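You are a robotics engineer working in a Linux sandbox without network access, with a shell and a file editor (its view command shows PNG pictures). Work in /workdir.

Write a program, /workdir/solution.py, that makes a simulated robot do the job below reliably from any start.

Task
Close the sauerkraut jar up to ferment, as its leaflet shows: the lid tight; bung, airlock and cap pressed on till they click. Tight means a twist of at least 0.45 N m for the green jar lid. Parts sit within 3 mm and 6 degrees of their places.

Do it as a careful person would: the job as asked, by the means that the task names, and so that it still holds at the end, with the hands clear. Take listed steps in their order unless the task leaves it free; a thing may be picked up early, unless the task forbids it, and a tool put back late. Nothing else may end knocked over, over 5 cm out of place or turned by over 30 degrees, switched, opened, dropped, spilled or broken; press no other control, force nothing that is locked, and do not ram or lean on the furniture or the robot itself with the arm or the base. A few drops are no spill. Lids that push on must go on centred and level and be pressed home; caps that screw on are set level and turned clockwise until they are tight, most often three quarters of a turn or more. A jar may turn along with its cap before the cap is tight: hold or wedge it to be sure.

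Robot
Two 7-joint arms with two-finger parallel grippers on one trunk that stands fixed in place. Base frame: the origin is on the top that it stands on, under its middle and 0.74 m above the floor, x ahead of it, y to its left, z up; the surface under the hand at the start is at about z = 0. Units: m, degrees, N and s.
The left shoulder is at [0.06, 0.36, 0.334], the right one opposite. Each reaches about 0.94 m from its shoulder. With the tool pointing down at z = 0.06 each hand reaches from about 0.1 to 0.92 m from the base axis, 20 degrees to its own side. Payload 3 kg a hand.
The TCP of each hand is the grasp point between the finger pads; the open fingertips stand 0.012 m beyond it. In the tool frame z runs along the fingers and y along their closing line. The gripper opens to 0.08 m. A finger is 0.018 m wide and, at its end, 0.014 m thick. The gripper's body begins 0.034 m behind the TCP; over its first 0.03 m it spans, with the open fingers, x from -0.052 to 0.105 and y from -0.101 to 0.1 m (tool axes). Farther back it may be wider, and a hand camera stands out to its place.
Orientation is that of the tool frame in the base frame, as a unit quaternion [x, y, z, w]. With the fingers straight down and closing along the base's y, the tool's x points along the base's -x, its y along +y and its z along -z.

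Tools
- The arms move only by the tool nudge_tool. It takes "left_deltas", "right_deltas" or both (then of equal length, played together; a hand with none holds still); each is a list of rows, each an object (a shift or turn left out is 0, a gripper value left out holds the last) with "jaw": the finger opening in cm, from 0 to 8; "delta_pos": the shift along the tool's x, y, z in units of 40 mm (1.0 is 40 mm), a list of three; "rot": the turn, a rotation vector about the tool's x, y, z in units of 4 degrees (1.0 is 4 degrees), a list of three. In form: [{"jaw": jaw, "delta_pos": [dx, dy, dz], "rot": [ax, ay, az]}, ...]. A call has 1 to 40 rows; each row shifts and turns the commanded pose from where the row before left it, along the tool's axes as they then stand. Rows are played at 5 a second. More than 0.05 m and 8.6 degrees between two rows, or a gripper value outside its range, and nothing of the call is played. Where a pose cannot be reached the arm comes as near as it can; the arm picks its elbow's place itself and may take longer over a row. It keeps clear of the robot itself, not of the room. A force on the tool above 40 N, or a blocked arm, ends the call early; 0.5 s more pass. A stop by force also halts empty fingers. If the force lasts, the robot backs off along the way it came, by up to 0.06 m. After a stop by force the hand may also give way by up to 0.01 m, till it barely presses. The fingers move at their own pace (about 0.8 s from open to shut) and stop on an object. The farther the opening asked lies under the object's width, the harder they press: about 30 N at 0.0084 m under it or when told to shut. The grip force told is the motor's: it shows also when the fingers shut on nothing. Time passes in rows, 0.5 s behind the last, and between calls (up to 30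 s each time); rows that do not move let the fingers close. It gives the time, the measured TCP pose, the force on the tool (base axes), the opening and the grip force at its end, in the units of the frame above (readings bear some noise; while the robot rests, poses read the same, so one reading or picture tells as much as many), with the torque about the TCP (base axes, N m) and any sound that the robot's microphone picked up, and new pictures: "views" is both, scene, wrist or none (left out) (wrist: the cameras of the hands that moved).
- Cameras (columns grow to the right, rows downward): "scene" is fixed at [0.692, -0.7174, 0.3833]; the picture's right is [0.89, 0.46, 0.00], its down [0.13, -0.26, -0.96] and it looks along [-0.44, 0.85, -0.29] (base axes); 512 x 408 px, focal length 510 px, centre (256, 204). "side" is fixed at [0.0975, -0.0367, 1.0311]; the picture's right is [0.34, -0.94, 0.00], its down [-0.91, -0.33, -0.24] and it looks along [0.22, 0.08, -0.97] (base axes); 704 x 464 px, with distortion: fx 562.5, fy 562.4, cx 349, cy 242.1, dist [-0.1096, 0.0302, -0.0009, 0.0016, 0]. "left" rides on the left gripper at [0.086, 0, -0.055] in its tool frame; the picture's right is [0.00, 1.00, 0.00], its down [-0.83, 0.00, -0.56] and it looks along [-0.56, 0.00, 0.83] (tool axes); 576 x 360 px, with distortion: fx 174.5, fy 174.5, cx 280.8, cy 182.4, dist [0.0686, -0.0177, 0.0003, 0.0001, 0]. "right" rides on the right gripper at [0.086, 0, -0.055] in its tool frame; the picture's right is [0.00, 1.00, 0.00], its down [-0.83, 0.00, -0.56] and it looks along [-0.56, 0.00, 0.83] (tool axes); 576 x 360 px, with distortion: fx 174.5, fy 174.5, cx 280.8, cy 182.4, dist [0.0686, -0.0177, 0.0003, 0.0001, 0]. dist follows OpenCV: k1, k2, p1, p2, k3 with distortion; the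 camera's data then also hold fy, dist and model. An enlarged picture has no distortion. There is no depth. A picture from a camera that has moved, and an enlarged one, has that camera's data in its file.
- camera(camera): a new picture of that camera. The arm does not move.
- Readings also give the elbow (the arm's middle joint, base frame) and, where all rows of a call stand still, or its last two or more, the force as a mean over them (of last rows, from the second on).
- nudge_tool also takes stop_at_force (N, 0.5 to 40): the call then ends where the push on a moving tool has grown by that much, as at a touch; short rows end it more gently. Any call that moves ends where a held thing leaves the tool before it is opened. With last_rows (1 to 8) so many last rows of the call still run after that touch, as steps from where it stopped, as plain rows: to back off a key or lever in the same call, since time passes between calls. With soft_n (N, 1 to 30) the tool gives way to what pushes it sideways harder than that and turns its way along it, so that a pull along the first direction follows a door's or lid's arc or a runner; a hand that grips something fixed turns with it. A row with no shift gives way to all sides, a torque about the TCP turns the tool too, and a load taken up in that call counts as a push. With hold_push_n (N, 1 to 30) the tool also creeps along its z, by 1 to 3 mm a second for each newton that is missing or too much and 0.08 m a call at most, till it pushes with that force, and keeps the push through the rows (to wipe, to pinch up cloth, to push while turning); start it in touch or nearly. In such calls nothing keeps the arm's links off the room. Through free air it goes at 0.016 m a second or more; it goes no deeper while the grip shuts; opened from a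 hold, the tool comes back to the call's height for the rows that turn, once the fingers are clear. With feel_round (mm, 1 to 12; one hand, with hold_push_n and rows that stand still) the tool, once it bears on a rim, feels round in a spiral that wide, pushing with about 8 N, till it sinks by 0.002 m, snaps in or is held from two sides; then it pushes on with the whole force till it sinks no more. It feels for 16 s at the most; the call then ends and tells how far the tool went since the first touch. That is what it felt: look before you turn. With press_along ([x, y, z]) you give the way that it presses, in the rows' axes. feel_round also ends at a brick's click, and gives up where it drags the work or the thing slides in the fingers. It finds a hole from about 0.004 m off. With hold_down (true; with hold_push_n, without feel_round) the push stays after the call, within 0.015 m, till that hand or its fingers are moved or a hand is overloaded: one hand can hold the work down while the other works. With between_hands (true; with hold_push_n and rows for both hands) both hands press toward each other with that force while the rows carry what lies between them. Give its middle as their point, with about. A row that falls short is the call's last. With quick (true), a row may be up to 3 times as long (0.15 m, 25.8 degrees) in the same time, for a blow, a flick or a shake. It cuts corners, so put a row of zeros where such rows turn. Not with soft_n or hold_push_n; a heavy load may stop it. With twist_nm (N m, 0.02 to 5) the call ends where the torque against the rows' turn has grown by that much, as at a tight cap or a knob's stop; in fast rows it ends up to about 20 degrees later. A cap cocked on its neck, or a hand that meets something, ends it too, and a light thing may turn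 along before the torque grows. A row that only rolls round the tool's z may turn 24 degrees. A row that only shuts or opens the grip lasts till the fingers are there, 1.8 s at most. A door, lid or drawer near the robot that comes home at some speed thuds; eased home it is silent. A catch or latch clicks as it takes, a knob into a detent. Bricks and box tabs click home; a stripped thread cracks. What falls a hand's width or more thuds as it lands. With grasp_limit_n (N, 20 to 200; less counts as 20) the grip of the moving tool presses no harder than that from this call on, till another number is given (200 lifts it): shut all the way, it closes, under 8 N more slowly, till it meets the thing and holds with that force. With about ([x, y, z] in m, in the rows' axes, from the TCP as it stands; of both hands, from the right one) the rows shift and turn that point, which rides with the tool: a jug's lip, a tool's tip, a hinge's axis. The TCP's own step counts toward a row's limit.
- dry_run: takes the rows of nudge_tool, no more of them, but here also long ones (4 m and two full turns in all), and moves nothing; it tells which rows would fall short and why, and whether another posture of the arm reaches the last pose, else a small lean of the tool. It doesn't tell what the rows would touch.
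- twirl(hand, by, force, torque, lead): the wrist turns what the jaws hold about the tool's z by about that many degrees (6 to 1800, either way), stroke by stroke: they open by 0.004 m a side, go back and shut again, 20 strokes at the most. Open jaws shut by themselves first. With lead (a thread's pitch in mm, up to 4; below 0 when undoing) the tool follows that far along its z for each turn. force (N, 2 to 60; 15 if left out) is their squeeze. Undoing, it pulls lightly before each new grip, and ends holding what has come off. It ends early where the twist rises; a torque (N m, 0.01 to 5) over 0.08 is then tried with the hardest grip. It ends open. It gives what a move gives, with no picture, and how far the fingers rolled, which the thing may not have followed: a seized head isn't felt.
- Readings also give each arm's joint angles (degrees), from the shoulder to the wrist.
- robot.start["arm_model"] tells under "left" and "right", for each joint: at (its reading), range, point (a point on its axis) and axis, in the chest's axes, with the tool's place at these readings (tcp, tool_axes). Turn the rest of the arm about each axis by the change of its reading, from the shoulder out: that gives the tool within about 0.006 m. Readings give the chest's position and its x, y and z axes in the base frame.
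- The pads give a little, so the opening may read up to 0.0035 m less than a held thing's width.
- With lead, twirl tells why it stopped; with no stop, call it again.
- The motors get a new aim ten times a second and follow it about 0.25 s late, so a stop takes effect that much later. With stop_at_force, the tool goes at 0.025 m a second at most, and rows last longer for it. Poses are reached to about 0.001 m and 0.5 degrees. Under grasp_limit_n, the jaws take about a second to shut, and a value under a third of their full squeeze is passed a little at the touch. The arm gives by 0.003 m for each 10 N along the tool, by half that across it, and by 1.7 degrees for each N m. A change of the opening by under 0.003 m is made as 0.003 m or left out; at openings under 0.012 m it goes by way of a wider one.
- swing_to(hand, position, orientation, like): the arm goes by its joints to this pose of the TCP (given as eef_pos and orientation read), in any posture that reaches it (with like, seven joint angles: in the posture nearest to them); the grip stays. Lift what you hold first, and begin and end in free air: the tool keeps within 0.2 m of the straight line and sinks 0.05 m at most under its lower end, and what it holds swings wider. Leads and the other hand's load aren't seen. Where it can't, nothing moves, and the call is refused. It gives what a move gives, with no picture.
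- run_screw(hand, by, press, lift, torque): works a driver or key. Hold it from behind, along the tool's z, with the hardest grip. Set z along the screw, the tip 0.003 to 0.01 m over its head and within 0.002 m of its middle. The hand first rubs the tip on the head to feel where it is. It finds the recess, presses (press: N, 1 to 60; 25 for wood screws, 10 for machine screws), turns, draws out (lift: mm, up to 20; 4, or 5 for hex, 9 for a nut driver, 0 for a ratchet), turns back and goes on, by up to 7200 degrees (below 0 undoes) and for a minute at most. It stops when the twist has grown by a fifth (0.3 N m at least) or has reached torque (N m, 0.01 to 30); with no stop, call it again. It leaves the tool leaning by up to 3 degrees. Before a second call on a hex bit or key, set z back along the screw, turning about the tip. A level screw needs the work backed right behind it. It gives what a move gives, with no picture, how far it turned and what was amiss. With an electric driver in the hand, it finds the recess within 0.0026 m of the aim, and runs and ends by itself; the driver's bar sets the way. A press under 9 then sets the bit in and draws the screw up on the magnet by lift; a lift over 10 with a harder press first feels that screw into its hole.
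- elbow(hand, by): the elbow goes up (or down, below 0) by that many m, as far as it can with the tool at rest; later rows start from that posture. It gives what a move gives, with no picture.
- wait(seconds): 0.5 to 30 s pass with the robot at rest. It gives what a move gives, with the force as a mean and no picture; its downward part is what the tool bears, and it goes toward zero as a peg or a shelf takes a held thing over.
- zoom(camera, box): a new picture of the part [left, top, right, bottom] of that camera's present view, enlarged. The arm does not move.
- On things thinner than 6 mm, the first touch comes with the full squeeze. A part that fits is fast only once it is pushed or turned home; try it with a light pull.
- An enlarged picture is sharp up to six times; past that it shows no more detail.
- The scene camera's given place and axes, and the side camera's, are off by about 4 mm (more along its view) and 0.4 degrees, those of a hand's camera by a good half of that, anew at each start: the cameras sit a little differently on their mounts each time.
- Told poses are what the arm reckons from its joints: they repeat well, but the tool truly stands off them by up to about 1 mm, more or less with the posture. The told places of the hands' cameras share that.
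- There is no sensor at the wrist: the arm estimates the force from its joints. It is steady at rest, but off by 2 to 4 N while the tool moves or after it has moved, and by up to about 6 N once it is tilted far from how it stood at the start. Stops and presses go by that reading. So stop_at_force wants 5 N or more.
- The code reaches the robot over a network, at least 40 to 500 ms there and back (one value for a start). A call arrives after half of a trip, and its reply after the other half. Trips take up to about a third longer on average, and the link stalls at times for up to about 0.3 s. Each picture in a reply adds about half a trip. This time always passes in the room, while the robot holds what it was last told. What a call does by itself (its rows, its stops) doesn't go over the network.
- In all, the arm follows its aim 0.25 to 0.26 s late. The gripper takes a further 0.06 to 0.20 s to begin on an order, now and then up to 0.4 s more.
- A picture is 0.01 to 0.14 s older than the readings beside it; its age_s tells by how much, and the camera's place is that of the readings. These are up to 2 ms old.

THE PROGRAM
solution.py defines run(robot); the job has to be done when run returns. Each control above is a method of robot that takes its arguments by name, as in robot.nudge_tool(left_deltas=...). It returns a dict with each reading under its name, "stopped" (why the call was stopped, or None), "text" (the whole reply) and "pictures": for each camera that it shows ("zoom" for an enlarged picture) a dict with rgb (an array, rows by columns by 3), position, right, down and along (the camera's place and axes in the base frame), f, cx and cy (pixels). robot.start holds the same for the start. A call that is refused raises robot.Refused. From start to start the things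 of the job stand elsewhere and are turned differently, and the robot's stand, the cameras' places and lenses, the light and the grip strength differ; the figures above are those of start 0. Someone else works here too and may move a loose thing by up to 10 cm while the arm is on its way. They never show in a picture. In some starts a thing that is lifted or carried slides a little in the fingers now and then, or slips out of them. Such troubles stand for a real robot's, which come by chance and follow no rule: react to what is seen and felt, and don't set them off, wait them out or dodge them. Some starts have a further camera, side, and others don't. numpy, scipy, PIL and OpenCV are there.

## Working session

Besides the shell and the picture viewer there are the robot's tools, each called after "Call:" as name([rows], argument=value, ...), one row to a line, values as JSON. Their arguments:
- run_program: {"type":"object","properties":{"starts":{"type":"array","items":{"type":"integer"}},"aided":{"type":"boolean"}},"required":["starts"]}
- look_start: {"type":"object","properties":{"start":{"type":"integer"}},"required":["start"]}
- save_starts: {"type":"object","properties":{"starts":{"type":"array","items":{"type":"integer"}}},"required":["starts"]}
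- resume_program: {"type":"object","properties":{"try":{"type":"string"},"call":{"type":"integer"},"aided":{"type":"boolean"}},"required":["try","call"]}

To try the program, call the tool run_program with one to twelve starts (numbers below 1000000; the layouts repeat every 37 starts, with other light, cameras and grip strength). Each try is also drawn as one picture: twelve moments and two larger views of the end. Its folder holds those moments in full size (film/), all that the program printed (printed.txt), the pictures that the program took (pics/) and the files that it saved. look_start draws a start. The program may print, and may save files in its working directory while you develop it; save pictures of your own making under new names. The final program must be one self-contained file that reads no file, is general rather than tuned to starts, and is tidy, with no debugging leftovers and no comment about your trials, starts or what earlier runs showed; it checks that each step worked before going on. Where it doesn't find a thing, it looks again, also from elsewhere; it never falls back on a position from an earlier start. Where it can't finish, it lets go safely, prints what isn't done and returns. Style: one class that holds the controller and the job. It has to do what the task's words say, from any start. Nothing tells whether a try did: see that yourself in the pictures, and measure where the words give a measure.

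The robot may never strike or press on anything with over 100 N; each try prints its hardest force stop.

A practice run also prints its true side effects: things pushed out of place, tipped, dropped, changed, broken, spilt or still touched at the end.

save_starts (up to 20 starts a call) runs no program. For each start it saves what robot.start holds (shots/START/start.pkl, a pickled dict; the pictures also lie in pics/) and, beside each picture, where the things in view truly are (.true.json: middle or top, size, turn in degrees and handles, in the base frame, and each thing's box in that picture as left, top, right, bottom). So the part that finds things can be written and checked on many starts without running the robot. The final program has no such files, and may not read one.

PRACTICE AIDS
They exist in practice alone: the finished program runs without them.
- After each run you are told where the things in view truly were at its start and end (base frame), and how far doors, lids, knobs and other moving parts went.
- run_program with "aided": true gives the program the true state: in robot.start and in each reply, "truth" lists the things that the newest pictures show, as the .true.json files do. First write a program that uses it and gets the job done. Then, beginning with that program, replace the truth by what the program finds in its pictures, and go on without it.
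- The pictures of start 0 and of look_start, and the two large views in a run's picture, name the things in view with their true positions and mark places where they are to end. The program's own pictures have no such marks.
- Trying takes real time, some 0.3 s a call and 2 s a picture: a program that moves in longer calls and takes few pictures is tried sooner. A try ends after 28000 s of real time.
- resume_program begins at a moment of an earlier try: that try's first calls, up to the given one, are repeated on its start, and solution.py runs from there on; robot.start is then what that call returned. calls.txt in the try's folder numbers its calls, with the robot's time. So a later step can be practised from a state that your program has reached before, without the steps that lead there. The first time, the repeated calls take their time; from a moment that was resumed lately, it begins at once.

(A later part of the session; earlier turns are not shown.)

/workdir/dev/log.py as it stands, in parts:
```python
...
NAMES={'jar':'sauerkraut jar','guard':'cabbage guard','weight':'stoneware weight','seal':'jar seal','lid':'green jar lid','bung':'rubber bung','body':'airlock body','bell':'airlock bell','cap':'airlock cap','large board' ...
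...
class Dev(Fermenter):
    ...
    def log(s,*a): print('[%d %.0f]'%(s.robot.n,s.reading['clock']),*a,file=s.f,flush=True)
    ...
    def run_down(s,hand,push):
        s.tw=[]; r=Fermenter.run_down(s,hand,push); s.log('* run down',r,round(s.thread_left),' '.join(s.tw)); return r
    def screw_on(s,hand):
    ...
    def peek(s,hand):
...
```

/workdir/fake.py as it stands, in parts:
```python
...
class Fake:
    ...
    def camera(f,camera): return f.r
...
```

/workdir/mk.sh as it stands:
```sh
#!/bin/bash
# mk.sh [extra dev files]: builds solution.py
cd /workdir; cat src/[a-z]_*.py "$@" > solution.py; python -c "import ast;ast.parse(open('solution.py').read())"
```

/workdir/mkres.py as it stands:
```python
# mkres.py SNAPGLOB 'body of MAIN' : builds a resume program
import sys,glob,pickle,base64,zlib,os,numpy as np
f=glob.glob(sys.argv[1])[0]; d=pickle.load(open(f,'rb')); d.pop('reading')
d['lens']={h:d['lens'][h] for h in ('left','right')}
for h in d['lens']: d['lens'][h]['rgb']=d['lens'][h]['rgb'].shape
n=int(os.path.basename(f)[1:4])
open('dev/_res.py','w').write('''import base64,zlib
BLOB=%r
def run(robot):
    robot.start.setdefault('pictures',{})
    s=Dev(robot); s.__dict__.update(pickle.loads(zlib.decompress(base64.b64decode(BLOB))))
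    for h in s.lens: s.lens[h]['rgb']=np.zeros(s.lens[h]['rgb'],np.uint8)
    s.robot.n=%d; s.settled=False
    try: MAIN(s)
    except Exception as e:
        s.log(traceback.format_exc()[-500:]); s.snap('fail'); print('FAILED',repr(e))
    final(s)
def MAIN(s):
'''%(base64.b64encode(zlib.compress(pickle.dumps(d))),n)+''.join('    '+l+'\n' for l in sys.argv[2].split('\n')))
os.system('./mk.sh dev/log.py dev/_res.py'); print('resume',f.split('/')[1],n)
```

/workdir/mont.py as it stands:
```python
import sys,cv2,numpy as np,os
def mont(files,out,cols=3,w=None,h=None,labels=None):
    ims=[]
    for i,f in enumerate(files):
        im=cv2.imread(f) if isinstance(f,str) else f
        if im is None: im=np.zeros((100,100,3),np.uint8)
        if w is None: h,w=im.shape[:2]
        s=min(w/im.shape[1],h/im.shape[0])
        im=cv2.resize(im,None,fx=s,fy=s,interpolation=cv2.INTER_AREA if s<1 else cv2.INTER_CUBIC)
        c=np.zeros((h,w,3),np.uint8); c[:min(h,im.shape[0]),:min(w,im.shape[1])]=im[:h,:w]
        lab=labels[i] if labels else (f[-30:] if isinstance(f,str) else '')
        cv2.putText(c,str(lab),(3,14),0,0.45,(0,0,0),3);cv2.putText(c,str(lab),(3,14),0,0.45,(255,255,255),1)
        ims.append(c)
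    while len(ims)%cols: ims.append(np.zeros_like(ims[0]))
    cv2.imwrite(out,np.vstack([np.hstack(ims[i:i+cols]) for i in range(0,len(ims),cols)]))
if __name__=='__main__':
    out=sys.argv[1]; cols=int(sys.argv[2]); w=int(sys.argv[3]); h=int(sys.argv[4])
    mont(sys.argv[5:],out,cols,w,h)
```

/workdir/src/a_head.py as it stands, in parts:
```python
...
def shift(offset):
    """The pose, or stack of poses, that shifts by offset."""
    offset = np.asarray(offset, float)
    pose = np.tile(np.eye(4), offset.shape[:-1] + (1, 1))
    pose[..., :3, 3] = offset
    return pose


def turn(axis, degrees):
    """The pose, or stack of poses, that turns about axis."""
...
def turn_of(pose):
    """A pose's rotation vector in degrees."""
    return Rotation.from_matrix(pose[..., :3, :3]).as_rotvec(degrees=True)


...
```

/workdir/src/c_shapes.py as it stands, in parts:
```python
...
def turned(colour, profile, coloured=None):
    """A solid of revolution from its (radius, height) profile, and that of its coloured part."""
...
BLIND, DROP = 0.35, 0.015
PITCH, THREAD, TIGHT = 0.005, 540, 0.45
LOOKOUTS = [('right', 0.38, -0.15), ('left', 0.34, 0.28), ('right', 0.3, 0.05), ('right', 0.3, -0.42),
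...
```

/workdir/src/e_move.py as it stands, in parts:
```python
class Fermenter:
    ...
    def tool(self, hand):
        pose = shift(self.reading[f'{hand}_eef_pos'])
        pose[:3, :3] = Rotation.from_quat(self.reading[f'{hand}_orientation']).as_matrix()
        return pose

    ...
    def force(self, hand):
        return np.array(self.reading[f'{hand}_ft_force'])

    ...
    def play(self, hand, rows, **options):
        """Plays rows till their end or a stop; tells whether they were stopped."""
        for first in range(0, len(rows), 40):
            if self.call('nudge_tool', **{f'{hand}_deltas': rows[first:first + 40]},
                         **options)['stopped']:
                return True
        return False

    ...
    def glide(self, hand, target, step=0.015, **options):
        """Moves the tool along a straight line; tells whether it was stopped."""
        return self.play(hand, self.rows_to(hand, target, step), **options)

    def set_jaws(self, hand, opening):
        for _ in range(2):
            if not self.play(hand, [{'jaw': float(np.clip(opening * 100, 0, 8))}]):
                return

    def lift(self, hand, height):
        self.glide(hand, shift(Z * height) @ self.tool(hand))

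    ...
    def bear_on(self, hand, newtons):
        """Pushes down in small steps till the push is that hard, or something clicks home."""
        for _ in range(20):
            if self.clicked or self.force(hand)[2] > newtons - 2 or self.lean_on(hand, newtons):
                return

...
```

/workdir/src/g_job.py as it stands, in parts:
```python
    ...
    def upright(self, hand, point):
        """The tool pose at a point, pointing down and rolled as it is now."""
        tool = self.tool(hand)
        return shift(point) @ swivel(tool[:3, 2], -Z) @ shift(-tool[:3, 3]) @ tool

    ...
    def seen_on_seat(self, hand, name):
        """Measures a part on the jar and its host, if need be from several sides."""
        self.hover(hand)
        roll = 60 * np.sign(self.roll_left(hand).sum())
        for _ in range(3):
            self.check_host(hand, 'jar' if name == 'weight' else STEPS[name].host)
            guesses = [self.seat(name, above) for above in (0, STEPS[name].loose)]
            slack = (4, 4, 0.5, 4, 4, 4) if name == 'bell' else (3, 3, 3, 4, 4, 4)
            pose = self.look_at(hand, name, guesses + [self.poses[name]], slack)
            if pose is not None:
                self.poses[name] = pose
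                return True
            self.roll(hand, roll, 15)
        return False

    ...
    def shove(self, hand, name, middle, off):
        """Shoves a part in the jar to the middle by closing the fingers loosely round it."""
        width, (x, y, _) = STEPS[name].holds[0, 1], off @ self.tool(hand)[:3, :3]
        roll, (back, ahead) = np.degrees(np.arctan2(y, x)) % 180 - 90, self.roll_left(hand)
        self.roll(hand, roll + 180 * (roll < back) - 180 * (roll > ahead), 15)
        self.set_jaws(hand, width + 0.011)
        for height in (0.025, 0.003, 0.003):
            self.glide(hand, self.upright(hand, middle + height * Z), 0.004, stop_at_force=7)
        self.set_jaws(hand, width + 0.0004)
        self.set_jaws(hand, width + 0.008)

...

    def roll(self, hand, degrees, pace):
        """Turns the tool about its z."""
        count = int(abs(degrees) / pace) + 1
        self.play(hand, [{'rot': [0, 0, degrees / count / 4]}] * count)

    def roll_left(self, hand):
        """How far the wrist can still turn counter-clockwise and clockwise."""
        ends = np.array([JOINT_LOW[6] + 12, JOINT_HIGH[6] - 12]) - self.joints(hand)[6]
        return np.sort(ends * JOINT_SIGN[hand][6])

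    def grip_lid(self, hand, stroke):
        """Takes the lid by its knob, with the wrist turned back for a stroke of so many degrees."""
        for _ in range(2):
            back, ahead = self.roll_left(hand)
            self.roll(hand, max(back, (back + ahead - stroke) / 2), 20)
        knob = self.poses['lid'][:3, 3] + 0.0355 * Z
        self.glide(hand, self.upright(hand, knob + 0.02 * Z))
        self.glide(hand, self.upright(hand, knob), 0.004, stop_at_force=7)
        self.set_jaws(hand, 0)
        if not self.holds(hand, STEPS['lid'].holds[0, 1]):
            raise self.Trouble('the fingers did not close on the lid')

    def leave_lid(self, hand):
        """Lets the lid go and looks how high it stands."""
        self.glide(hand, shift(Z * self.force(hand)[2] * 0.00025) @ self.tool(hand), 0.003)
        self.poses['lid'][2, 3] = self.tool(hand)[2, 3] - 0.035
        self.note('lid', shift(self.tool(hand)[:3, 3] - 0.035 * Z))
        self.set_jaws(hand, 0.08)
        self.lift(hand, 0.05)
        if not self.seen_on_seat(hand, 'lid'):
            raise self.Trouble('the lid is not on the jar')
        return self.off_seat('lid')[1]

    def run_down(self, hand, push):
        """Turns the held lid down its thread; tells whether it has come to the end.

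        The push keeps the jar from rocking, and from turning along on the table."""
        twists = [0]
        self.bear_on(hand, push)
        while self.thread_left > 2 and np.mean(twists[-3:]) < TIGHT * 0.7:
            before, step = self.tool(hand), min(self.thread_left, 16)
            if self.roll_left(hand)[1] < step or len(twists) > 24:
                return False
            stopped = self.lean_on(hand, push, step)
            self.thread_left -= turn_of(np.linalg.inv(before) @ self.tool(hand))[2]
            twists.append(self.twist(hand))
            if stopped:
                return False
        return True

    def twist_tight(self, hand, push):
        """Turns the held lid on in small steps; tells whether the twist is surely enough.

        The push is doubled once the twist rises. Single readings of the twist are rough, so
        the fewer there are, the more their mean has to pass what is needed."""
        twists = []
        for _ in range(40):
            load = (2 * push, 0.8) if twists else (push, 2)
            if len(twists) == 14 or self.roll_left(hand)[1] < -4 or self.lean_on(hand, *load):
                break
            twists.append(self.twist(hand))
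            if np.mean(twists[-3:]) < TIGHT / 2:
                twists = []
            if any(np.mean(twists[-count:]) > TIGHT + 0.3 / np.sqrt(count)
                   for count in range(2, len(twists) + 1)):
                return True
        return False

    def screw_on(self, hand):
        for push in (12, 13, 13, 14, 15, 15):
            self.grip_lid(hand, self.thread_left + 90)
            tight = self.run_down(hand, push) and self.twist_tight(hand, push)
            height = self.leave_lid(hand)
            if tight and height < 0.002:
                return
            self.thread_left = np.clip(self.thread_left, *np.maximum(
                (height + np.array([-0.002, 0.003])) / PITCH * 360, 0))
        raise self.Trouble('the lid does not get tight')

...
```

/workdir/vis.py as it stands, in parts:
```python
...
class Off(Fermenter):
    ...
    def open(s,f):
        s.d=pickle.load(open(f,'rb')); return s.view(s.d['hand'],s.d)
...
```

```bash
cd /workdir; grep -v " v[0-9]" runs/061_start31/log.txt | cut -c1-1100
```

```text
[202 249] * tips 28 14 sd 1.8 26/2 23/1 28/2 27/0 28/4 25/0 27/3 27/2 27/2 25/1 29/3 30/1 25/0 25/1 28/0 29/1 31/2 26/1 z 143.4 [[286, 112, 59, -82.0], [286, 112, 97, -101.0], [286, 112, 128, 96.0]]
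[209 255] * off seat lid True [0.1 3.1 0.3]
[228 276] !! GUARD [-2.  0.]
[346 392] * tips 28 14 sd 2.0 28/1 29/1 !213 24/2 27/3 25/1 26/3 26/4 26/4 28/4 28/0 28/3 27/1 27/0 29/0 29/3 31/5 28/4 25/1 29/2 28/0 30/3 27/4 24/0 26/5 27/2 28/4 25/4 26/5 28/4 29/4 25/0 32/0 30/5 29/5 25/3 30/4 27/3 25/5 27/3 28/1 27/1 30/4 25/3 27/1 27/3 25/4 25/5 29/3 29/4 26/4 29/1 28/1 28/0 29/1 31/7 30/5 27/3 25/2 28/0 27/1 28/0 27/1 29/1 28/0 27/1 27/4 26/5 26/5 26/5 25/1 31/1 28/1 28/3 29/3 31/5 26/3 27/0 30/6 25/2 28/0 28/3 29/2 23/3 27/1 26/3 26/4 29/2 25/3 27/3 29/4 30/5 27/0 27/1 28/2 30/3 31/5 26/4 25/2 28/3 30/1 29/2 26/2 29/3 24/4 26/2 25/3 30/4 24/3 28/3 29/3 26/4 31/3 29/5 30/6 25/2 28/2 31/3 26/4 24/1 z 143.7 [[286, 111, 59, -82.0], [285, 111, 97, -101.0], [286, 111, 128, 109.0]]
[353 398] * off seat lid True [0.1 2.8 0.2]
[354 398] * grip lid 540 jar -82 rel 169
[367 411] !! GUARD [0. 0.]
[490 532] * grip 28 14 sd 1.5 27/0 27/1 26/1 28/2 28/2 29/3 27/0 29/0 24/3 26/1 26/2 26/2 28/2 28/3 28/1 27/1 27/1 30/1 26/0 30/1 26/2 29/6 26/1 27/0 30/2 27/4 26/2 28/0 25/2 28/0 26/3 29/1 28/3 29/0 27/2 26/1 27/3 28/1 29/2 29/1 26/1 28/1 29/1 25/0 29/1 28/2 27/1 26/2 28/2 28/3 27/0 30/2 26/2 28/2 27/0 25/1 27/1 27/1 27/1 29/2 28/0 30/1 27/1 25/4 29/1 28/1 28/3 27/1 24/3 27/0 29/1 28/2 29/2 29/4 26/1 24/3 28/3 27/1 29/2 29/2 29/0 30/3 26/0 26/1 30/0 27/3 26/3 27/2 29/1 25/5 28/2 27/1 30/3 28/3 28/3 28/2 27/1 27/3 30/0 25/6 28/1 28/0 30/3 27/2 27/1 31/4 26/2 24/3 27/4 27/1 29/2 29/2 26/1 29/1 27/1 25/3 29/2 27/2 27/1 27/5 z 143.6 [[286, 111, 59, -82.0], [286, 110, 97, -101.0], [286, 111, 128, 108.0]]
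[497 539] * off seat lid True [0.1 3.  0.3]
[498 539] FINAL guard [ 0 -1 97] t0 weight [-1 -1 98] t0 seal [  0   0 117] t0 lid [  0   0 128] t0 bung [  34 -211   22] t0 body [ 23 -71  18] t90 bell [ 116 -322   10] t89 cap [  75 -135   13] t19
```

```bash
cd /workdir; cat > /tmp/m.txt <<'EOF'
import re
hand='left'
def tr():
    T=s.robot.truth; return [np.int32(np.round(np.array(T[NAMES[k]]['centre'])*1000)).tolist()+[T[NAMES[k]]['yaw']] for k in ('jar','lid')]
def stroke(deg,pace,pre,tips=False):
    for _ in range(2):
        back,ahead=s.roll_left(hand); s.roll(hand,(back+ahead-deg)/2,22)
    if tips:
        top=s.poses['lid'][:3,3]+(0.0219+0.012)*Z; s.set_jaws(hand,0.066)
        s.glide(hand,s.upright(hand,top+0.015*Z)); s.glide(hand,s.upright(hand,top+0.002*Z),0.004,stop_at_force=7); s.glide(hand,s.upright(hand,top-0.000*Z),0.001); s.bear_on(hand,pre+2)
    else:
        knob = s.poses['lid'][:3, 3] + 0.0375 * Z
        s.glide(hand, s.upright(hand, knob + 0.02 * Z)); s.glide(hand, s.upright(hand, knob), 0.004, stop_at_force=7); s.set_jaws(hand, 0)
        if pre: s.bear_on(hand,pre+2)
    f0=s.force(hand); n=int(abs(deg)/pace)+1
    s.play(hand,[{'rot':[0,0,deg/n/4],'delta_pos':[0,0,PITCH*deg/n/14.4]}]*n)
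    f1=s.force(hand)
    s.glide(hand,shift(Z*s.force(hand)[2]*0.00025)@s.tool(hand),0.003); s.set_jaws(hand,0.08); s.lift(hand,0.05)
    s.poses['lid'][2,3]-=PITCH*deg/360
    s.seen_on_seat(hand,'lid'); s.log('* stroke',deg,pace,pre,tips,f0,f1,tr()); s.peek(hand)
s.robot.camera(camera='scene')
stroke(230,8,4)
for pace,pre,tips in ((8,4,0),(22,4,0),(22,9,0),(14,6,1),(14,0,0)):
    for k in range(2):
        stroke(270,pace,pre,tips); stroke(-270,pace,pre,tips)
EOF
python mkres.py 'runs/056_start31/s172_x.pkl' "$(cat /tmp/m.txt)"
```

```text
resume 056_start31 172
```

Call:
resume_program(try="056_start31", call=172, aided=true)

```text
start 31: the program ran to its end; ended at 763 s after 450 calls; force stops 0; side effects: none; picture: runs/062_start31/film.png
truly, at the start (base frame, m): sauerkraut jar middle [0.286, 0.112, 0.059], turned -82.0 degrees; cabbage guard middle [0.238, 0.432, 0.027], turned -64.0 degrees; stoneware weight middle [0.27, 0.324, 0.024], turned -81.0 degrees; jar seal middle [0.362, 0.462, 0.015], turned -97.0 degrees; airlock bell middle [0.402, -0.211, 0.01], turned -147.0 degrees; green jar lid middle [0.397, 0.302, 0.028], turned 7.0 degrees; rubber bung middle [0.32, -0.1, 0.022], turned -121.0 degrees; airlock body middle [0.309, 0.041, 0.018], turned -114.0 degrees; airlock cap middle [0.361, -0.024, 0.013], turned 134.0 degrees; fermenting jar leaflet middle [0.578, 0.079, 0.133], turned -89.0 degrees; jar parts board middle [0.306, 0.344, 0.005], turned -84.0 degrees; airlock board middle [0.32, -0.109, 0.017], turned -96.0 degrees
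truly, at the end (base frame, m): sauerkraut jar middle [0.288, 0.105, 0.059], turned -102.0 degrees; cabbage guard middle [0.287, 0.104, 0.097], turned -121.0 degrees; stoneware weight middle [0.286, 0.103, 0.098], turned -133.0 degrees; airlock bell middle [0.402, -0.211, 0.01], turned -147.0 degrees; green jar lid middle [0.288, 0.105, 0.127], turned 51.0 degrees; rubber bung middle [0.32, -0.1, 0.022], turned -121.0 degrees; airlock body middle [0.303, 0.026, 0.018], turned 67.0 degrees; airlock cap middle [0.361, -0.024, 0.013], turned 134.0 degrees; airlock board middle [0.32, -0.109, 0.017], turned -96.0 degrees; fermenting jar leaflet middle [0.578, 0.079, 0.133], turned -89.0 degrees; jar parts board middle [0.306, 0.344, 0.005], turned -84.0 degrees
```

```bash
cd /workdir; grep -E "stroke|PEEK|limit|Trace|Error" runs/062_start31/log.txt | cut -c1-200
```

```text
[188 239] * stroke 230 8 4 False [-0.8  1.3  4.1] [0.1 0.4 5.5] [[286, 112, 59, -82.0], [286, 112, 128, 118.0]]
[192 244] * PEEK v2 [-0.2 -0.4] 0.88 0.98 [0. 0.]
[208 269] * stroke 270 8 4 0 [-1.3  0.   5.1] [-0.2  0.2 -0.1] [[287, 112, 59, -82.0], [287, 112, 124, -151.0]]
[212 273] * PEEK v5 [-0.3 -0.4] 0.85 0.87 [-1.  0.]
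[230 298] * stroke -270 8 4 0 [-0.4  0.8  6.6] [ 0.1 -3.6  1.9] [[288, 111, 59, -79.0], [288, 111, 128, 119.0]]
[234 303] * PEEK v8 [-0.5 -0.4] 0.78 0.98 [-1. -1.]
[250 325] * stroke 270 8 4 0 [-1.1  0.5  4.5] [0.1 0.5 4. ] [[287, 111, 59, -80.0], [287, 111, 124, -151.0]]
[254 330] * PEEK v11 [-0.3 -0.4] 0.85 0.90 [ 0. -1.]
[272 355] * stroke -270 8 4 0 [-1.4  1.4  7.2] [-2.6  1.7  6.6] [[287, 111, 59, -80.0], [287, 111, 128, 118.0]]
[276 360] * PEEK v14 [-0.4 -0.3] 0.87 0.98 [ 0. -1.]
[294 380] * stroke 270 22 4 0 [ 1.4 -0.3  6.5] [-0.6 -0.4  6.1] [[287, 111, 59, -80.0], [287, 111, 124, -151.0]]
[298 384] * PEEK v17 [-0.3 -0.4] 0.92 0.87 [ 0. -1.]
[316 405] * stroke -270 22 4 0 [-0.3  0.3  5.9] [ 1.1 -1.4  0.2] [[287, 111, 59, -80.0], [287, 111, 128, 119.0]]
[320 410] * PEEK v20 [-0.5 -0.4] 0.91 0.98 [ 0. -1.]
[338 431] * stroke 270 22 4 0 [-2.7 -0.3  6.4] [ 0.8 -4.   5.7] [[287, 111, 59, -80.0], [287, 111, 124, -151.0]]
[342 435] * PEEK v23 [-0.4 -0.4] 0.93 0.91 [ 0. -1.]
[360 456] * stroke -270 22 4 0 [-0.2  1.   6.7] [-1.5 -0.7  3.5] [[288, 110, 59, -77.0], [288, 110, 128, 119.0]]
[364 460] * PEEK v26 [-0.4 -0.4] 0.84 0.98 [-1. -1.]
[382 481] * stroke 270 22 9 0 [-1.5  0.8 10.1] [-0.4 -1.1  9.7] [[288, 110, 59, -77.0], [288, 110, 124, -151.0]]
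[386 485] * PEEK v29 [-0.3 -0.4] 0.86 0.91 [-1. -1.]
[403 505] * stroke -270 22 9 0 [-1.   0.3  9.4] [ 1.1 -1.6  3.6] [[288, 110, 59, -77.0], [288, 110, 128, 119.0]]
[407 509] * PEEK v32 [-0.4 -0.4] 0.91 0.98 [-1. -1.]
[424 530] * stroke 270 22 9 0 [-2.4  2.4  9.4] [ 1.5 -3.2  9.9] [[288, 110, 59, -77.0], [288, 110, 124, -151.0]]
[428 534] * PEEK v35 [-0.3 -0.4] 0.83 0.91 [-1. -1.]
[446 554] * stroke -270 22 9 0 [-1.2  1.4 11.4] [-1.7 -0.4  6.8] [[287, 109, 59, -76.0], [287, 109, 128, 119.0]]
[450 559] * PEEK v38 [-0.4 -0.4] 0.89 0.98 [0. 0.]
[470 582] * stroke 270 14 6 1 [-2.1  0.6  9.2] [ 2.6 -2.2  9.8] [[287, 109, 59, -76.0], [287, 109, 124, -147.0]]
[474 586] * PEEK v41 [-0.3 -0.4] 0.87 0.85 [0. 0.]
[494 609] * stroke -270 14 6 1 [-1.4 -0.8  9.3] [ 1.6 -3.   3. ] [[287, 109, 59, -76.0], [287, 109, 127, 87.0]]
[498 614] * PEEK v44 [-0.4 -1.6] 0.93 0.98 [ 0. -2.]
[517 636] * stroke 270 14 6 1 [-2.3 -1.6  7.8] [-2.4 -2.2  8.4] [[287, 109, 59, -76.0], [287, 109, 124, -177.0]]
[521 640] * PEEK v47 [-0.2 -1.7] 0.82 0.87 [ 0. -2.]
[539 662] * stroke -270 14 6 1 [-0.7  0.4  7.7] [0.4 0.5 3.6] [[287, 109, 59, -76.0], [287, 109, 127, 51.0]]
[543 666] * PEEK v50 [-0.4 -1.6] 0.91 0.98 [ 0. -2.]
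[558 685] * stroke 270 14 0 0 [-0.7 -2.7  0.4] [-1.4 -0.3  2.5] [[288, 108, 59, -104.0], [288, 108, 124, 142.0]]
[562 689] * PEEK v53 [-1.  -1.4] 0.82 0.93 [-1. -1.]
[577 708] * stroke -270 14 0 0 [-1.5  0.1  1.7] [-1.8 -0.8 -1.1] [[289, 107, 59, -98.0], [289, 107, 127, 51.0]]
[581 712] * PEEK v56 [-1.  -1.4] 0.93 0.98 [-1. -2.]
[596 731] * stroke 270 14 0 0 [-2.1 -0.5  1.4] [-1.9 -0.6  2. ] [[288, 106, 59, -105.0], [288, 106, 124, 142.0]]
[600 735] * PEEK v59 [-1.  -1.5] 0.83 0.89 [-1. -1.]
[615 755] * stroke -270 14 0 0 [ 0.3 -1.6  1.9] [ 0.2 -0.1  1.2] [[288, 105, 59, -102.0], [288, 105, 127, 51.0]]
[619 759] * PEEK v62 [-1.1 -1.5] 0.94 0.98 [-1. -1.]
```

```bash
cd /workdir; cp -r src src_old4; python - <<'EOF'
import re
p='src/g_job.py'; t=open(p).read()
t=t.replace('''    def roll(self, hand, degrees, pace):
        """Turns the tool about its z."""
        count = int(abs(degrees) / pace) + 1
        self.play(hand, [{'rot': [0, 0, degrees / count / 4]}] * count)
''','''    def roll(self, hand, degrees, lead=0):
        """Turns the tool about its z, along which it goes by lead a turn; tells how far it turned."""
        halfway, count = self.tool(hand) @ turn(Z, degrees / 2), int(abs(degrees) / 21) + 1
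        step = degrees / count
        self.play(hand, [{'rot': [0, 0, step / 4], 'delta_pos': [0, 0, lead * step / 14.4]}] * count)
        return degrees / 2 + turn_of(np.linalg.inv(halfway) @ self.tool(hand))[2]
''')
t=t.replace("self.roll(hand, roll, 15)","self.roll(hand, roll)").replace("- 180 * (roll > ahead), 15)","- 180 * (roll > ahead))").replace("(back + ahead - stroke) / 2), 20)","(back + ahead - stroke) / 2))")
t=t.replace("self.poses['lid'][:3, 3] + 0.0355 * Z","self.poses['lid'][:3, 3] + KNOB * Z").replace("self.tool(hand)[2, 3] - 0.035\n","self.tool(hand)[2, 3] - KNOB\n").replace("self.tool(hand)[:3, 3] - 0.035 * Z","self.tool(hand)[:3, 3] - KNOB * Z")
a=t.index("    def run_down("); b=t.index("    def twist_tight(")
t=t[:a]+'''    def run_down(self, hand, push):
        """Turns the held lid down its thread, as far as the wrist goes; tells if it is at the end.

        The push keeps the jar from rocking, and from turning along on the table."""
        self.bear_on(hand, push)
        stroke = min(self.thread_left, self.roll_left(hand)[1])
        if stroke > 2:
            self.thread_left -= self.roll(hand, stroke, PITCH)
        return self.thread_left < 4 and not self.reading['stopped']

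'''+t[b:]
t=t.replace("self.run_down(hand, push) and self.twist_tight(hand, push)","self.run_down(hand, push - 1) and self.twist_tight(hand, push)")
open(p,'w').write(t)
p='src/c_shapes.py'; t=open(p).read()
t=t.replace("PITCH, THREAD, TIGHT = 0.005, 540, 0.45","KNOB, PITCH, THREAD, TIGHT = 0.0375, 0.005, 540, 0.45")
open(p,'w').write(t)
p='dev/log.py'; t=open(p).read()
t=t.replace("s.log('* run down',r,round(s.thread_left),' '.join(s.tw))","s.log('* run down',r,round(s.thread_left),s.force(hand))")
open(p,'w').write(t)
EOF
./lg 056_start11 220 | sed -n '/=== add weight/,/=== add seal/p'; ./lg 056_start11 220 | sed -n '/=== add cap/,$p'
```

```text
[58 76] === add weight
[61 80] v29 inspect weight OK sup 0.85 fill 0.52 at [181.4 183.4  20.2] tilt 11.1 err [-0.6 -0.6 -0.8] 12 0.9s
[61 80] take weight left tcp [ 0.  -0.  28.7] tilt 45 open 0.038 [  32.6   -9.    13.3  169.3   24.9   52.5 -164. ]
[64 86] v30 take weight OK sup 0.84 fill 0.50 at [181.2 183.3  20.7] tilt 11.1 err [-0.8 -0.7 -0.3] 12 0.1s
[69 96] held 0.0251 45.0
[73 100] v31 check_load weight NO sup 0.60 fill 0.60 at [339.6 -33.  162. ] tilt 1.1 err [-0.4  0.   1. ] 0 0.3s
[73 100] * TROUBLE Trouble('the weight does not sit right in the fingers') 
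[73 100] === add weight
[76 103] v32 check_load weight NO sup 0.49 fill 0.60 at [339.2 -33.6 161. ] tilt 6.5 err [-0.8 -0.6  0. ] 0 0.3s
[76 103] * TROUBLE Trouble('the weight does not sit right in the fingers') 
[76 103] === add weight
[79 106] v33 check_load weight NO sup 0.58 fill 0.60 at [341.5 -34.5 161.3] tilt 0.6 err [ 1.5 -1.5  0.3] 1 0.3s
[79 106] * TROUBLE Trouble('the weight does not sit right in the fingers') 
[79 106] === add weight
[82 117] * let go [366.8 -68.2   0.4]
[83 117] !! MOVED weight [0.46, -0.378, 0.029] 1 -> [0.461, -0.381, 0.015] 0
[91 134] v34 inspect weight OK sup 0.91 fill 0.74 at [ 460.3 -381.5   14.6] tilt 0.5 err [-0.7 -0.5 -0.4] 0 0.8s
[91 134] take weight right tcp [-0.  0. 24.] tilt 0 open 0.038 [ -1.3   5.8  -1.6 156.1   1.8  17.9 -74. ]
[94 139] v35 take weight OK sup 0.87 fill 0.67 at [ 460.2 -381.5   14.8] tilt 0.4 err [-0.8 -0.5 -0.2] 0 0.1s
[99 148] held 0.0255 45.2
[102 152] v36 check_load weight OK sup 0.76 fill 0.60 at [338.9 -33.1 161.4] tilt 0.6 err [-0.1 -0.1  0.4] 1 0.3s
[102 152]   in hand moved [0.  0.3 0.6] [ 0.   0.6 -0. ]
[103 152] v37 check_host guard OK sup 0.84 fill 0.60 at [339.  -34.3  97.7] tilt 0.1 err [-0.  -1.3 -0.3] 0 0.1s
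[106 160] * let go [0.2 2.3 0.2]
[112 166] v38 check_host jar OK sup 0.76 fill 0.60 at [339.2 -34.2  58.6] tilt 0.0 err [ 0.2 -1.2 -0.4] 0 0.1s
[113 166] v39 seen_on_seat weight OK sup 0.86 fill 0.60 at [339.  -34.4  98.3] tilt 0.3 err [-0.  -1.4  0.3] 0 0.1s
[113 166] * off seat weight True [0.2 0.4 0.4]
[113 166] * centre weight [-0.2 -0.2  0.4] true [0. 0.] 0
[113 166] now guard [ 0  0 97] t0 weight [ 0  0 98] t0
[113 166] === add seal
[396 605] === add cap
[402 618] v78 inspect cap OK sup 0.96 fill 0.67 at [ 250.1 -285.3   15.7] tilt 0.2 err [ 0.1 -1.3 -0.3] 0 0.5s
[402 618] take cap right tcp [ 0.  0. 16.] tilt 30 open 0.054000000000000006 [  23.3   -8.5   -4.6  170.6    4.    47.8 -176. ]
[405 623] v79 take cap OK sup 0.97 fill 0.55 at [ 250.4 -285.3   16. ] tilt 0.1 err [ 0.4 -1.3 -0. ] 0 0.1s
[410 632] held 0.041 25.8
[414 638] v80 check_load cap OK sup 0.96 fill 0.60 at [338.9 -33.9 245.4] tilt 0.6 err [ 0.9 -0.9  0.4] 0 0.3s
[414 638]   in hand moved [ 0.1  0.3 -0.3] [ 0.3  0.3 -0.2]
[415 638] v81 check_host body OK sup 0.76 fill 0.60 at [339.7 -33.9 171.9] tilt 0.2 err [ 0.7 -1.9 -0.1] 0 0.1s
[418 644]     right {'stop_at_force': 6} stopped in row 9  F F [-0.8  0.6 -0.5] T [0.06, 0.12, 0.09] at [340.1 -32.7 217.1]
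[418 644] * let go [0.9 0.9 0.2]
[424 652] v82 check_host body NO sup 0.55 fill 0.60 at [339.9 -33.9 173.1] tilt 0.3 err [ 0.9 -1.9  1.1] 0 0.1s
[429 658] * TROUBLE Trouble('the jar is not where it was') 
[429 658] === add cap
[432 662] v85 check_host body OK sup 0.87 fill 0.60 at [338.5 -33.4 172.1] tilt 0.1 err [-0.5 -1.4  0.1] 0 0.1s
[433 662] v86 seen_on_seat cap OK sup 0.97 fill 0.60 at [338.2 -33.1 208.1] tilt 0.2 err [-0.8 -1.1  0.1] 0 0.1s
[433 662] * off seat cap True [0.4 1.  0.3]
[438 671]     right {}  ['heard: snap'] F [-1.5  0.  13.8] T [-0.2, 0.16, 0.07] at [338.9 -33.3 224.8]
[438 671] * press [-1.5  0.  13.8] -0.8
[441 675] now guard [ 0  0 97] t0 weight [ 0  0 98] t0 cap [  0   0 207] t0
[444 680] FINAL guard [ 0  0 97] t0 weight [ 0  0 98] t0 seal [  0  -1 117] t0 lid [  0   0 124] t0 bung [  0   0 141] t0 body [  0   0 172] t0 bell [ -1   0 182] t0 cap [  0   0 207] t0
```

```bash
cd /workdir; ./lg 056_start13 200 | sed -n '/=== add bung/,/=== add bell/p' | cut -c1-190; cat ov.py
```

```text
[270 376] === add bung
[276 388] v56 inspect bung OK sup 0.78 fill 0.66 at [ 262.1 -125.1   11. ] tilt 67.9 err [ 0.1 -0.1  0. ] 68 1.0s
[276 388] take bung right tcp [-3. -0. 27.] tilt 45 open 0.0378 [  93.8   12.5   -9.9  164.6   92.2  -20.7 -188. ]
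[281 399] v57 take bung OK sup 0.69 fill 0.76 at [ 261.8 -125.2   12.3] tilt 70.0 err [-0.2 -0.2  1.3] 68 0.1s
[286 410] held 0.0199 9.3
[287 414]    refused swing_to right [  44.4    4.8  -29.9  149.    82.2   15.3 -141.9] it found no way there; nothing moved
[297 427] v58 check_load bung OK sup 0.69 fill 0.60 at [325.8   6.5 186.3] tilt 12.4 err [ 3.8 -2.5  1.3] 2 0.3s
[297 427]   in hand moved [ 2.1  0.1 -3.8] [ -1.5 -12.4   1.5]
[298 427] v59 check_host lid OK sup 0.87 fill 0.60 at [322.3   7.2 123.3] tilt 0.2 err [0.3 0.2 0.3] 0 0.1s
[301 433]     right {'stop_at_force': 6} stopped in row 3  F F [ 0.7  0.6 -1.3] T [0.1, -0.06, 0.0] at [318.5   8.6 170.5]
[304 436] v60 check_load bung OK sup 0.64 fill 0.60 at [322.4   6.7 183.1] tilt 1.3 err [ 4.4 -3.3  2.1] 10 0.4s
[304 436]   in hand moved [0.3 0.3 0.1] [ 1.   0.3 -0.6]
[305 436] v61 check_host lid OK sup 0.86 fill 0.60 at [322.1   7.2 123.3] tilt 0.3 err [0.1 0.2 0.3] 0 0.1s
[308 441]     right {'stop_at_force': 6} stopped in row 3  F F [-0.4  1.9 -0.8] T [-0.24, -0.02, -0.01] at [318.4   9.2 170.2]
[311 444] v62 check_load bung OK sup 0.61 fill 0.60 at [323.2   6.7 183.6] tilt 0.2 err [ 5.2 -3.3  1.6] 10 0.4s
[311 444]   in hand moved [ 1.7  0.3 -0.8] [ 0.1  0.1 -0.1]
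[312 444] v63 check_host lid OK sup 0.84 fill 0.60 at [322.4   7.2 123.4] tilt 0.3 err [0.4 0.2 0.4] 0 0.1s
[315 450]     right {'stop_at_force': 6} stopped in row 3  F F [ 0.2  0.6 -1.1] T [-0.16, 0.05, 0.07] at [319.2  10.3 170.2]
[318 453] v64 check_load bung OK sup 0.62 fill 0.60 at [321.    8.9 183.6] tilt 0.1 err [ 5.  -3.1  1.6] 10 0.4s
[318 453]   in hand moved [-1.  -0.2  0.5] [ 0.   0.1 -0. ]
[319 453] v65 check_host lid OK sup 0.84 fill 0.60 at [322.    7.1 123.5] tilt 0.3 err [0.  0.1 0.5] 0 0.1s
[322 458]     right {'stop_at_force': 6} stopped in row 3  F F [-1.7 -0.4 -0.2] T [0.06, -0.21, 0.07] at [317.8  11.2 170.2]
[325 462] v66 check_load bung OK sup 0.65 fill 0.60 at [320.9   6.9 184.1] tilt 0.3 err [ 3.9 -3.1  2.1] 10 0.3s
[325 462]   in hand moved [-0.7 -0.2  0.5] [ 0.4 -0.7 -0.2]
[326 462] v67 check_host lid OK sup 0.85 fill 0.60 at [321.9   7.  123.5] tilt 0.3 err [-0.1 -0.   0.5] 0 0.1s
[329 467]     right {'stop_at_force': 6} stopped in row 3  F F [-1.5  2.2 -1.5] T [-0.21, -0.1, 0.27] at [316.5   8.8 170.2]
[332 470] v68 check_load bung OK sup 0.69 fill 0.60 at [321.5   7.3 183.9] tilt 0.3 err [ 3.5 -2.7  1.9] 11 0.3s
[332 470]   in hand moved [-0.5  0.4  0. ] [-0.  0.  0.]
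[333 470] v69 check_host lid OK sup 0.84 fill 0.60 at [322.3   7.2 123.3] tilt 0.3 err [0.3 0.2 0.3] 0 0.1s
[336 476]     right {'stop_at_force': 6} stopped in row 4  F F [-1.6  1.1 -0.7] T [-0.13, -0.14, -0.05] at [318.8   7.8 170.2]
[337 478] * TROUBLE Trouble('the bung does not go down to its seat') 
[337 478] === add bung
[340 481] v70 check_load bung OK sup 0.66 fill 0.60 at [323.3   7.4 183.7] tilt 0.2 err [5.3 2.4 2.7] 10 0.4s
[340 481]   in hand moved [ 0.6 -0.4 -0.5] [ 0.1  0.1 -0.1]
[341 481] v71 check_host lid OK sup 0.87 fill 0.60 at [322.3   7.3 123.7] tilt 0.3 err [0.3 0.3 0.7] 0 0.1s
[344 486]     right {'stop_at_force': 6} stopped in row 4  F F [-1.5  2.9 -2.4] T [-0.39, -0.18, 0.31] at [318.    6.1 170.5]
[347 489] v72 check_load bung OK sup 0.66 fill 0.60 at [321.9   6.7 183.7] tilt 0.9 err [4.9 1.7 1.7] 11 0.3s
[347 489]   in hand moved [0.  0.2 0.3] [-0.2 -0.   0.1]
[348 489] v73 check_host lid OK sup 0.88 fill 0.60 at [322.1   7.2 123.5] tilt 0.3 err [0.1 0.2 0.5] 0 0.1s
[351 495]     right {'stop_at_force': 6} stopped in row 3  F F [-2.5  1.9 -1.5] T [-0.18, -0.26, 0.29] at [317.7   5.3 170.5]
[354 498] v74 check_load bung OK sup 0.65 fill 0.60 at [322.    7.3 183.8] tilt 0.3 err [5.  2.3 1.8] 10 0.3s
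[354 498]   in hand moved [-0.1 -0.1 -0.7] [ 0.2 -0.  -0.1]
[355 498] v75 check_host lid OK sup 0.87 fill 0.60 at [322.2   7.4 123.4] tilt 0.3 err [0.2 0.4 0.4] 0 0.1s
[358 504]     right {'stop_at_force': 6} stopped in row 4  F F [-0.4  1.3 -2.1] T [-0.29, 0.02, 0.16] at [319.6   6.  169. ]
[361 507] v76 check_load bung NO sup 0.56 fill 0.60 at [320.7   7.8 183.2] tilt 1.2 err [4.7 2.8 2.2] 10 0.4s
[361 507] * TROUBLE Trouble('the bung does not sit right in the fingers') 
[361 507] === add bung
[364 511] v77 check_load bung OK sup 0.64 fill 0.60 at [322.6   7.7 182.7] tilt 0.5 err [5.6 1.7 1.7] 11 0.3s
[364 511]   in hand moved [ 1.   0.3 -0.3] [-0.3  0.2  0.2]
[365 511] v78 check_host lid OK sup 0.87 fill 0.60 at [322.    7.3 123.3] tilt 0.3 err [-0.   0.3  0.3] 0 0.1s
[368 516]     right {'stop_at_force': 6} stopped in row 3  F F [ 0.   1.9 -2. ] T [-0.18, 0.02, 0.24] at [316.6   6.1 170.4]
[371 519] v79 check_load bung OK sup 0.66 fill 0.60 at [321.    7.  183.4] tilt 0.5 err [6.  1.  2.4] 10 0.4s
[371 519]   in hand moved [-0.3 -0.2  0.4] [ 0.  -0.1 -0. ]
[372 519] v80 check_host lid OK sup 0.86 fill 0.60 at [322.    6.9 123.5] tilt 0.3 err [-0.  -0.1  0.5] 0 0.1s
[375 525]     right {'stop_at_force': 6} stopped in row 4  F F [-1.2 -0.1 -0.5] T [-0.02, -0.11, 0.11] at [317.1   5.6 170.3]
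[378 528] v81 check_load bung OK sup 0.66 fill 0.60 at [321.6   7.  184.2] tilt 0.2 err [5.6 1.  2.2] 10 0.3s
[378 528]   in hand moved [-0.1 -0.   0.1] [ 0.1 -0.1 -0. ]
[379 528] v82 check_host lid OK sup 0.86 fill 0.60 at [322.1   7.3 123.6] tilt 0.3 err [0.1 0.3 0.6] 0 0.1s
[382 534]     right {'stop_at_force': 6} stopped in row 3  F F [-2.2  2.9 -1.9] T [-0.3, -0.19, 0.24] at [317.5   6.4 170.5]
[385 537] v83 check_load bung OK sup 0.68 fill 0.60 at [321.4   6.5 183. ] tilt 0.7 err [4.4 1.5 2. ] 11 0.4s
[385 537]   in hand moved [-0.6  0.1  0.2] [ 0.1  0.5 -0.1]
[386 537] v84 check_host lid OK sup 0.86 fill 0.60 at [321.9   7.4 123.3] tilt 0.3 err [-0.1  0.4  0.3] 0 0.1s
[389 542]     right {'stop_at_force': 6} stopped in row 3  F F [-1.9  1.7 -2.2] T [-0.22, -0.19, 0.19] at [318.2   8.1 170.4]
[392 546] v85 check_load bung OK sup 0.69 fill 0.60 at [322.3   8.  183.1] tilt 1.6 err [6.3 2.  2.1] 10 0.3s
[392 546]   in hand moved [ 1.1 -0.3 -0.7] [-1.6 -0.3  1. ]
[393 546] v86 check_host lid OK sup 0.87 fill 0.60 at [322.1   7.4 123.3] tilt 0.3 err [0.1 0.4 0.3] 0 0.1s
[396 551]     right {'stop_at_force': 6} stopped in row 3  F F [-0.6  1.3 -2. ] T [-0.17, -0.07, 0.08] at [315.3   5.6 170.4]
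[399 554] v87 check_load bung OK sup 0.67 fill 0.60 at [323.3   7.4 183.7] tilt 1.0 err [7.3 2.4 2.7] 10 0.4s
[399 554]   in hand moved [ 1.2 -0.4 -1. ] [-1.1  0.   0.7]
[400 554] v88 check_host lid OK sup 0.86 fill 0.60 at [322.2   7.3 123.5] tilt 0.3 err [0.2 0.3 0.5] 0 0.1s
[403 560]     right {'stop_at_force': 6} stopped in row 3  F F [-2.7  1.8 -0.8] T [-0.16, -0.25, 0.05] at [315.5   2.7 170.5]
[404 562] * TROUBLE Trouble('the bung does not go down to its seat') 
[404 562] === add bung
[406 571]     right {'stop_at_force': 6} stopped in row 33  F F [-1.6  2.7 -2.4] T [-0.17, -0.22, 0.12] at [ 311.  -377.7   28.5]
[406 571] * let go [ 386.5 -124.1    0.8]
[412 578] v89 inspect bung OK sup 0.88 fill 0.76 at [ 313.7 -377.    12.7] tilt 0.1 err [ 0.7 -0.  -0.3] 0 1.0s
[412 578] take bung right tcp [-0.  0. 25.] tilt 0 open 0.0378 [  43.3   13.3  -56.   153.  -149.6  -22.1  -38. ]
[417 590] v90 take bung OK sup 0.86 fill 0.70 at [ 312.9 -376.4   13. ] tilt 0.1 err [-0.1  0.6  0. ] 0 0.1s
[422 599] held 0.0203 11.0
[422 599]    refused swing_to right [ 40.2   7.8 -30.4 150.8 -98.1  -2.6 -46.6] it found no way there; nothing moved
[433 614] v91 check_load bung OK sup 0.80 fill 0.60 at [321.8   7.4 182.7] tilt 0.6 err [-0.2 -0.6  0.7] 0 0.4s
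[433 614]   in hand moved [0.  0.1 1. ] [0.1 0.5 0. ]
[434 614] v92 check_host lid OK sup 0.88 fill 0.60 at [321.9   7.  123.4] tilt 0.2 err [-0.1  0.   0.4] 0 0.1s
[437 620]     right {'stop_at_force': 6} stopped in row 7  F F [-0.2  0.6 -5.4] T [-0.08, -0.31, 0.1] at [321.8   7.2 163.6]
[437 620] * let go [0.3 8.6 0.2]
[443 627] v93 check_host lid OK sup 0.88 fill 0.60 at [321.9   7.  123.1] tilt 0.2 err [-0.1 -0.   0.1] 0 0.1s
[444 627] v94 seen_on_seat bung OK sup 0.80 fill 0.60 at [321.9   6.8 150.1] tilt 0.7 err [-0.1 -0.2  0.1] 0 0.2s
[444 627] * off seat bung True [0.3 9.  0.6]
[453 641]     right {}  ['heard: snap'] F [ 1.1  1.1 16.1] T [0.03, -0.1, 0.13] at [322.2   6.9 166.2]
[453 641] * press [ 1.1  1.1 16.1] 0.6
[456 646] now guard [ 0  0 97] t0 weight [ 1  0 98] t0 bung [  0   0 142] t1
[456 646] === add body
[459 648] v95 inspect body OK sup 0.85 fill 0.85 at [484.8 -84.3  18.3] tilt 89.8 err [-0.2 -0.3  0.3] 90 0.8s
[459 648] take body right tcp [-5.9 -1.2 46. ] tilt 75 open 0.047799999999999995 [ 28.   17.8   3.1 136.6  48.1  25.1  22. ]
[463 655] v96 take body OK sup 0.78 fill 0.80 at [484.  -83.7  18.6] tilt 89.6 err [-1.   0.3  0.6] 90 0.1s
[468 665] held 0.0354 20.3
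[473 673] v97 check_load body NO sup 0.56 fill 0.60 at [321.1   6.9 220.6] tilt 3.4 err [-0.9 -0.1 -0.4] 1 0.3s
[473 673] * TROUBLE Trouble('the body does not sit right in the fingers') 
[473 673] === add body
[476 677] v98 check_load body OK sup 0.64 fill 0.60 at [321.3   6.8 221.6] tilt 3.5 err [-0.7 -0.2 -0.4] 1 0.3s
[476 677]   in hand moved [-1.2  0.5  0.7] [ 0.1  3.5 -0.2]
[477 677] v99 check_host bung OK sup 0.81 fill 0.60 at [322.5   6.7 141.9] tilt 0.3 err [ 0.5 -0.3 -0.1] 1 0.1s
[480 685]     right {'stop_at_force': 6} stopped in row 16  F F [-3.7  3.8  0.3] T [-0.18, -0.03, 0.52] at [329.8   6.7 179.9]
[480 685] * let go [0.2 0.9 0.3]
[487 694] v100 check_host bung OK sup 0.89 fill 0.60 at [322.6   6.6 141.8] tilt 0.3 err [ 0.6 -0.4 -0.2] 1 0.1s
[488 694] v101 seen_on_seat body OK sup 0.76 fill 0.60 at [322.6   6.9 172.9] tilt 0.3 err [ 0.6 -0.1 -0.1] 1 0.1s
[488 694] * off seat body True [0.3 1.2 0.6]
[494 705]     right {}  ['heard: snap'] F [-0.7  1.  16.9] T [-0.28, 0.05, 0.11] at [321.9   6.5 221. ]
[494 705] * press [-0.7  1.  16.9] -0.3
[497 710] now guard [ 0  0 97] t0 weight [ 1  0 98] t0 body [  0   0 172] t0
[497 710] === add bell
# ov.py RUN:v[,v..] ... : overlays the recorded (or best) fit
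from vis import *
ims=[];L=[]
for a in sys.argv[1:]:
    run,vs=a.split(':')
    for n in vs.split(','):
        o=Off(); f=glob.glob('runs/%s/v%03d.pkl'%(run.replace('_','_start'),int(n)))[0]; d=pickle.load(open(f,'rb')); o.__dict__.update(d['state']); v=o.open(f)
        if 'name' in d:
            b=o.best_fit(v,d['name'],d['guesses'],d['slack']); P,T=o.edges(v,d['name'],b[0])
            off,cl=nearest_edges(v,P,T,2)[2:] if len(P) else (np.zeros(0),)*2
            ims.append(draw(v,P,np.minimum(cl*2,1)*np.exp(-(off/2)**2))); L.append('%s %s %s %s s%.2f f%.2f'%(run,n,d['by'],d['name'],*b[1:]))
        else: ims.append(draw(v,np.zeros((0,3)))); L.append(run+' '+n)
mont(ims,'m.png',3 if len(ims)>4 else 2,576,358,L)
```

```bash
cd /workdir; python ov.py 056_11:31,32,82 056_13:58,62,97; cat vis.py
```

```text
import glob,pickle,sys,time,os
exec(''.join(open('/workdir/src/'+f).read() for f in sorted(os.listdir('/workdir/src'))))
sys.path.insert(0,'/workdir')
from mont import mont
np.set_printoptions(precision=2,suppress=True,linewidth=170)
NAMES={'jar':'sauerkraut jar','guard':'cabbage guard','weight':'stoneware weight','seal':'jar seal','lid':'green jar lid','bung':'rubber bung','body':'airlock body','bell':'airlock bell','cap':'airlock cap','large board':'jar parts board','small board':'airlock board','leaflet':'fermenting jar leaflet'}
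class Off(Fermenter):
    def __init__(s):
        Fermenter.__init__(s,SimpleNamespace(start={'pictures':{}})); s.unseen_height=0
    def tool(s,h): return s.d['tool']
    def opening(s,h): return s.d['opening']
    def joints(s,h): return s.d['joints'][h]
    def open(s,f):
        s.d=pickle.load(open(f,'rb')); return s.view(s.d['hand'],s.d)
def draw(view,pts,sup=None,im=None,z=1):
    im=cv2.resize(np.uint8(view.rgb[:,:,::-1]),None,fx=z,fy=z,interpolation=cv2.INTER_CUBIC) if im is None else im
    for i,p in enumerate(project(view,pts)[0]):
        c=(255,0,255) if sup is None or len(sup)!=len(pts) else ((0,255,0) if sup[i]>0.5 else (255,0,0))
        cv2.circle(im,tuple(np.int32(np.clip((p+0.5)*z-0.5,-9999,9999)*16)),16,c,-1,cv2.LINE_AA,4)
    return im
def truth_poses(d,name):
    t=d['truth'].get(NAMES[name]); sh=SHAPES[name]; c=np.array(t['centre'])
    heads=[0] if t['tilt'] in(0,180) else np.arange(0,360,15 if t['tilt']>45 else 45)
    return [shift(c)@turn(Z,a)@turn(Y,t['tilt'])@shift(-Z*sh.height/2) for a in heads]
def best_fit(o,v,name,guesses,slack=(.003,)*3+(5,5,5),reaches=(14,7,3)):
    sh=SHAPES[name]; mid=Z*sh.height/2
    R=[fit_edges(v,lambda p:o.edges(v,name,p),g,mid,np.array(slack),reaches) for g in guesses]
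    return max(R,key=lambda r:(r[1]-0.4).sum())
def finger_mount(run,hand):
    f=glob.glob(run+'/v%s_fingers.pkl'%('00' if hand=='right' else '13'))[0]
    o=Off(); v=o.open(f); T=o.d['tool']; P,D=pad_edges(o.d['opening'])
    p,sup=fit_edges(v,lambda p:(carry(p,P),D@p[:3,:3].T),T,np.zeros(3),[.005]*3+[.01]*3,(24,12,6,3))
    return local(T,p[:3,3])
def crop(im,v,c,rad,z):
    p,dp=project(v,c); r=rad*v.focal/dp*z; p=p*z
    M=np.array([[200/r,0,200-p[0]*200/r],[0,200/r,200-p[1]*200/r]]); return cv2.warpAffine(im,M,(400,400),flags=cv2.INTER_AREA)
class Snap(Fermenter):
    def __init__(s,f):
        d=pickle.load(open(glob.glob(f)[0],'rb')); Fermenter.__init__(s,SimpleNamespace(start=dict(d['reading'],pictures=d['lens']))); s.__dict__.update(d)
```

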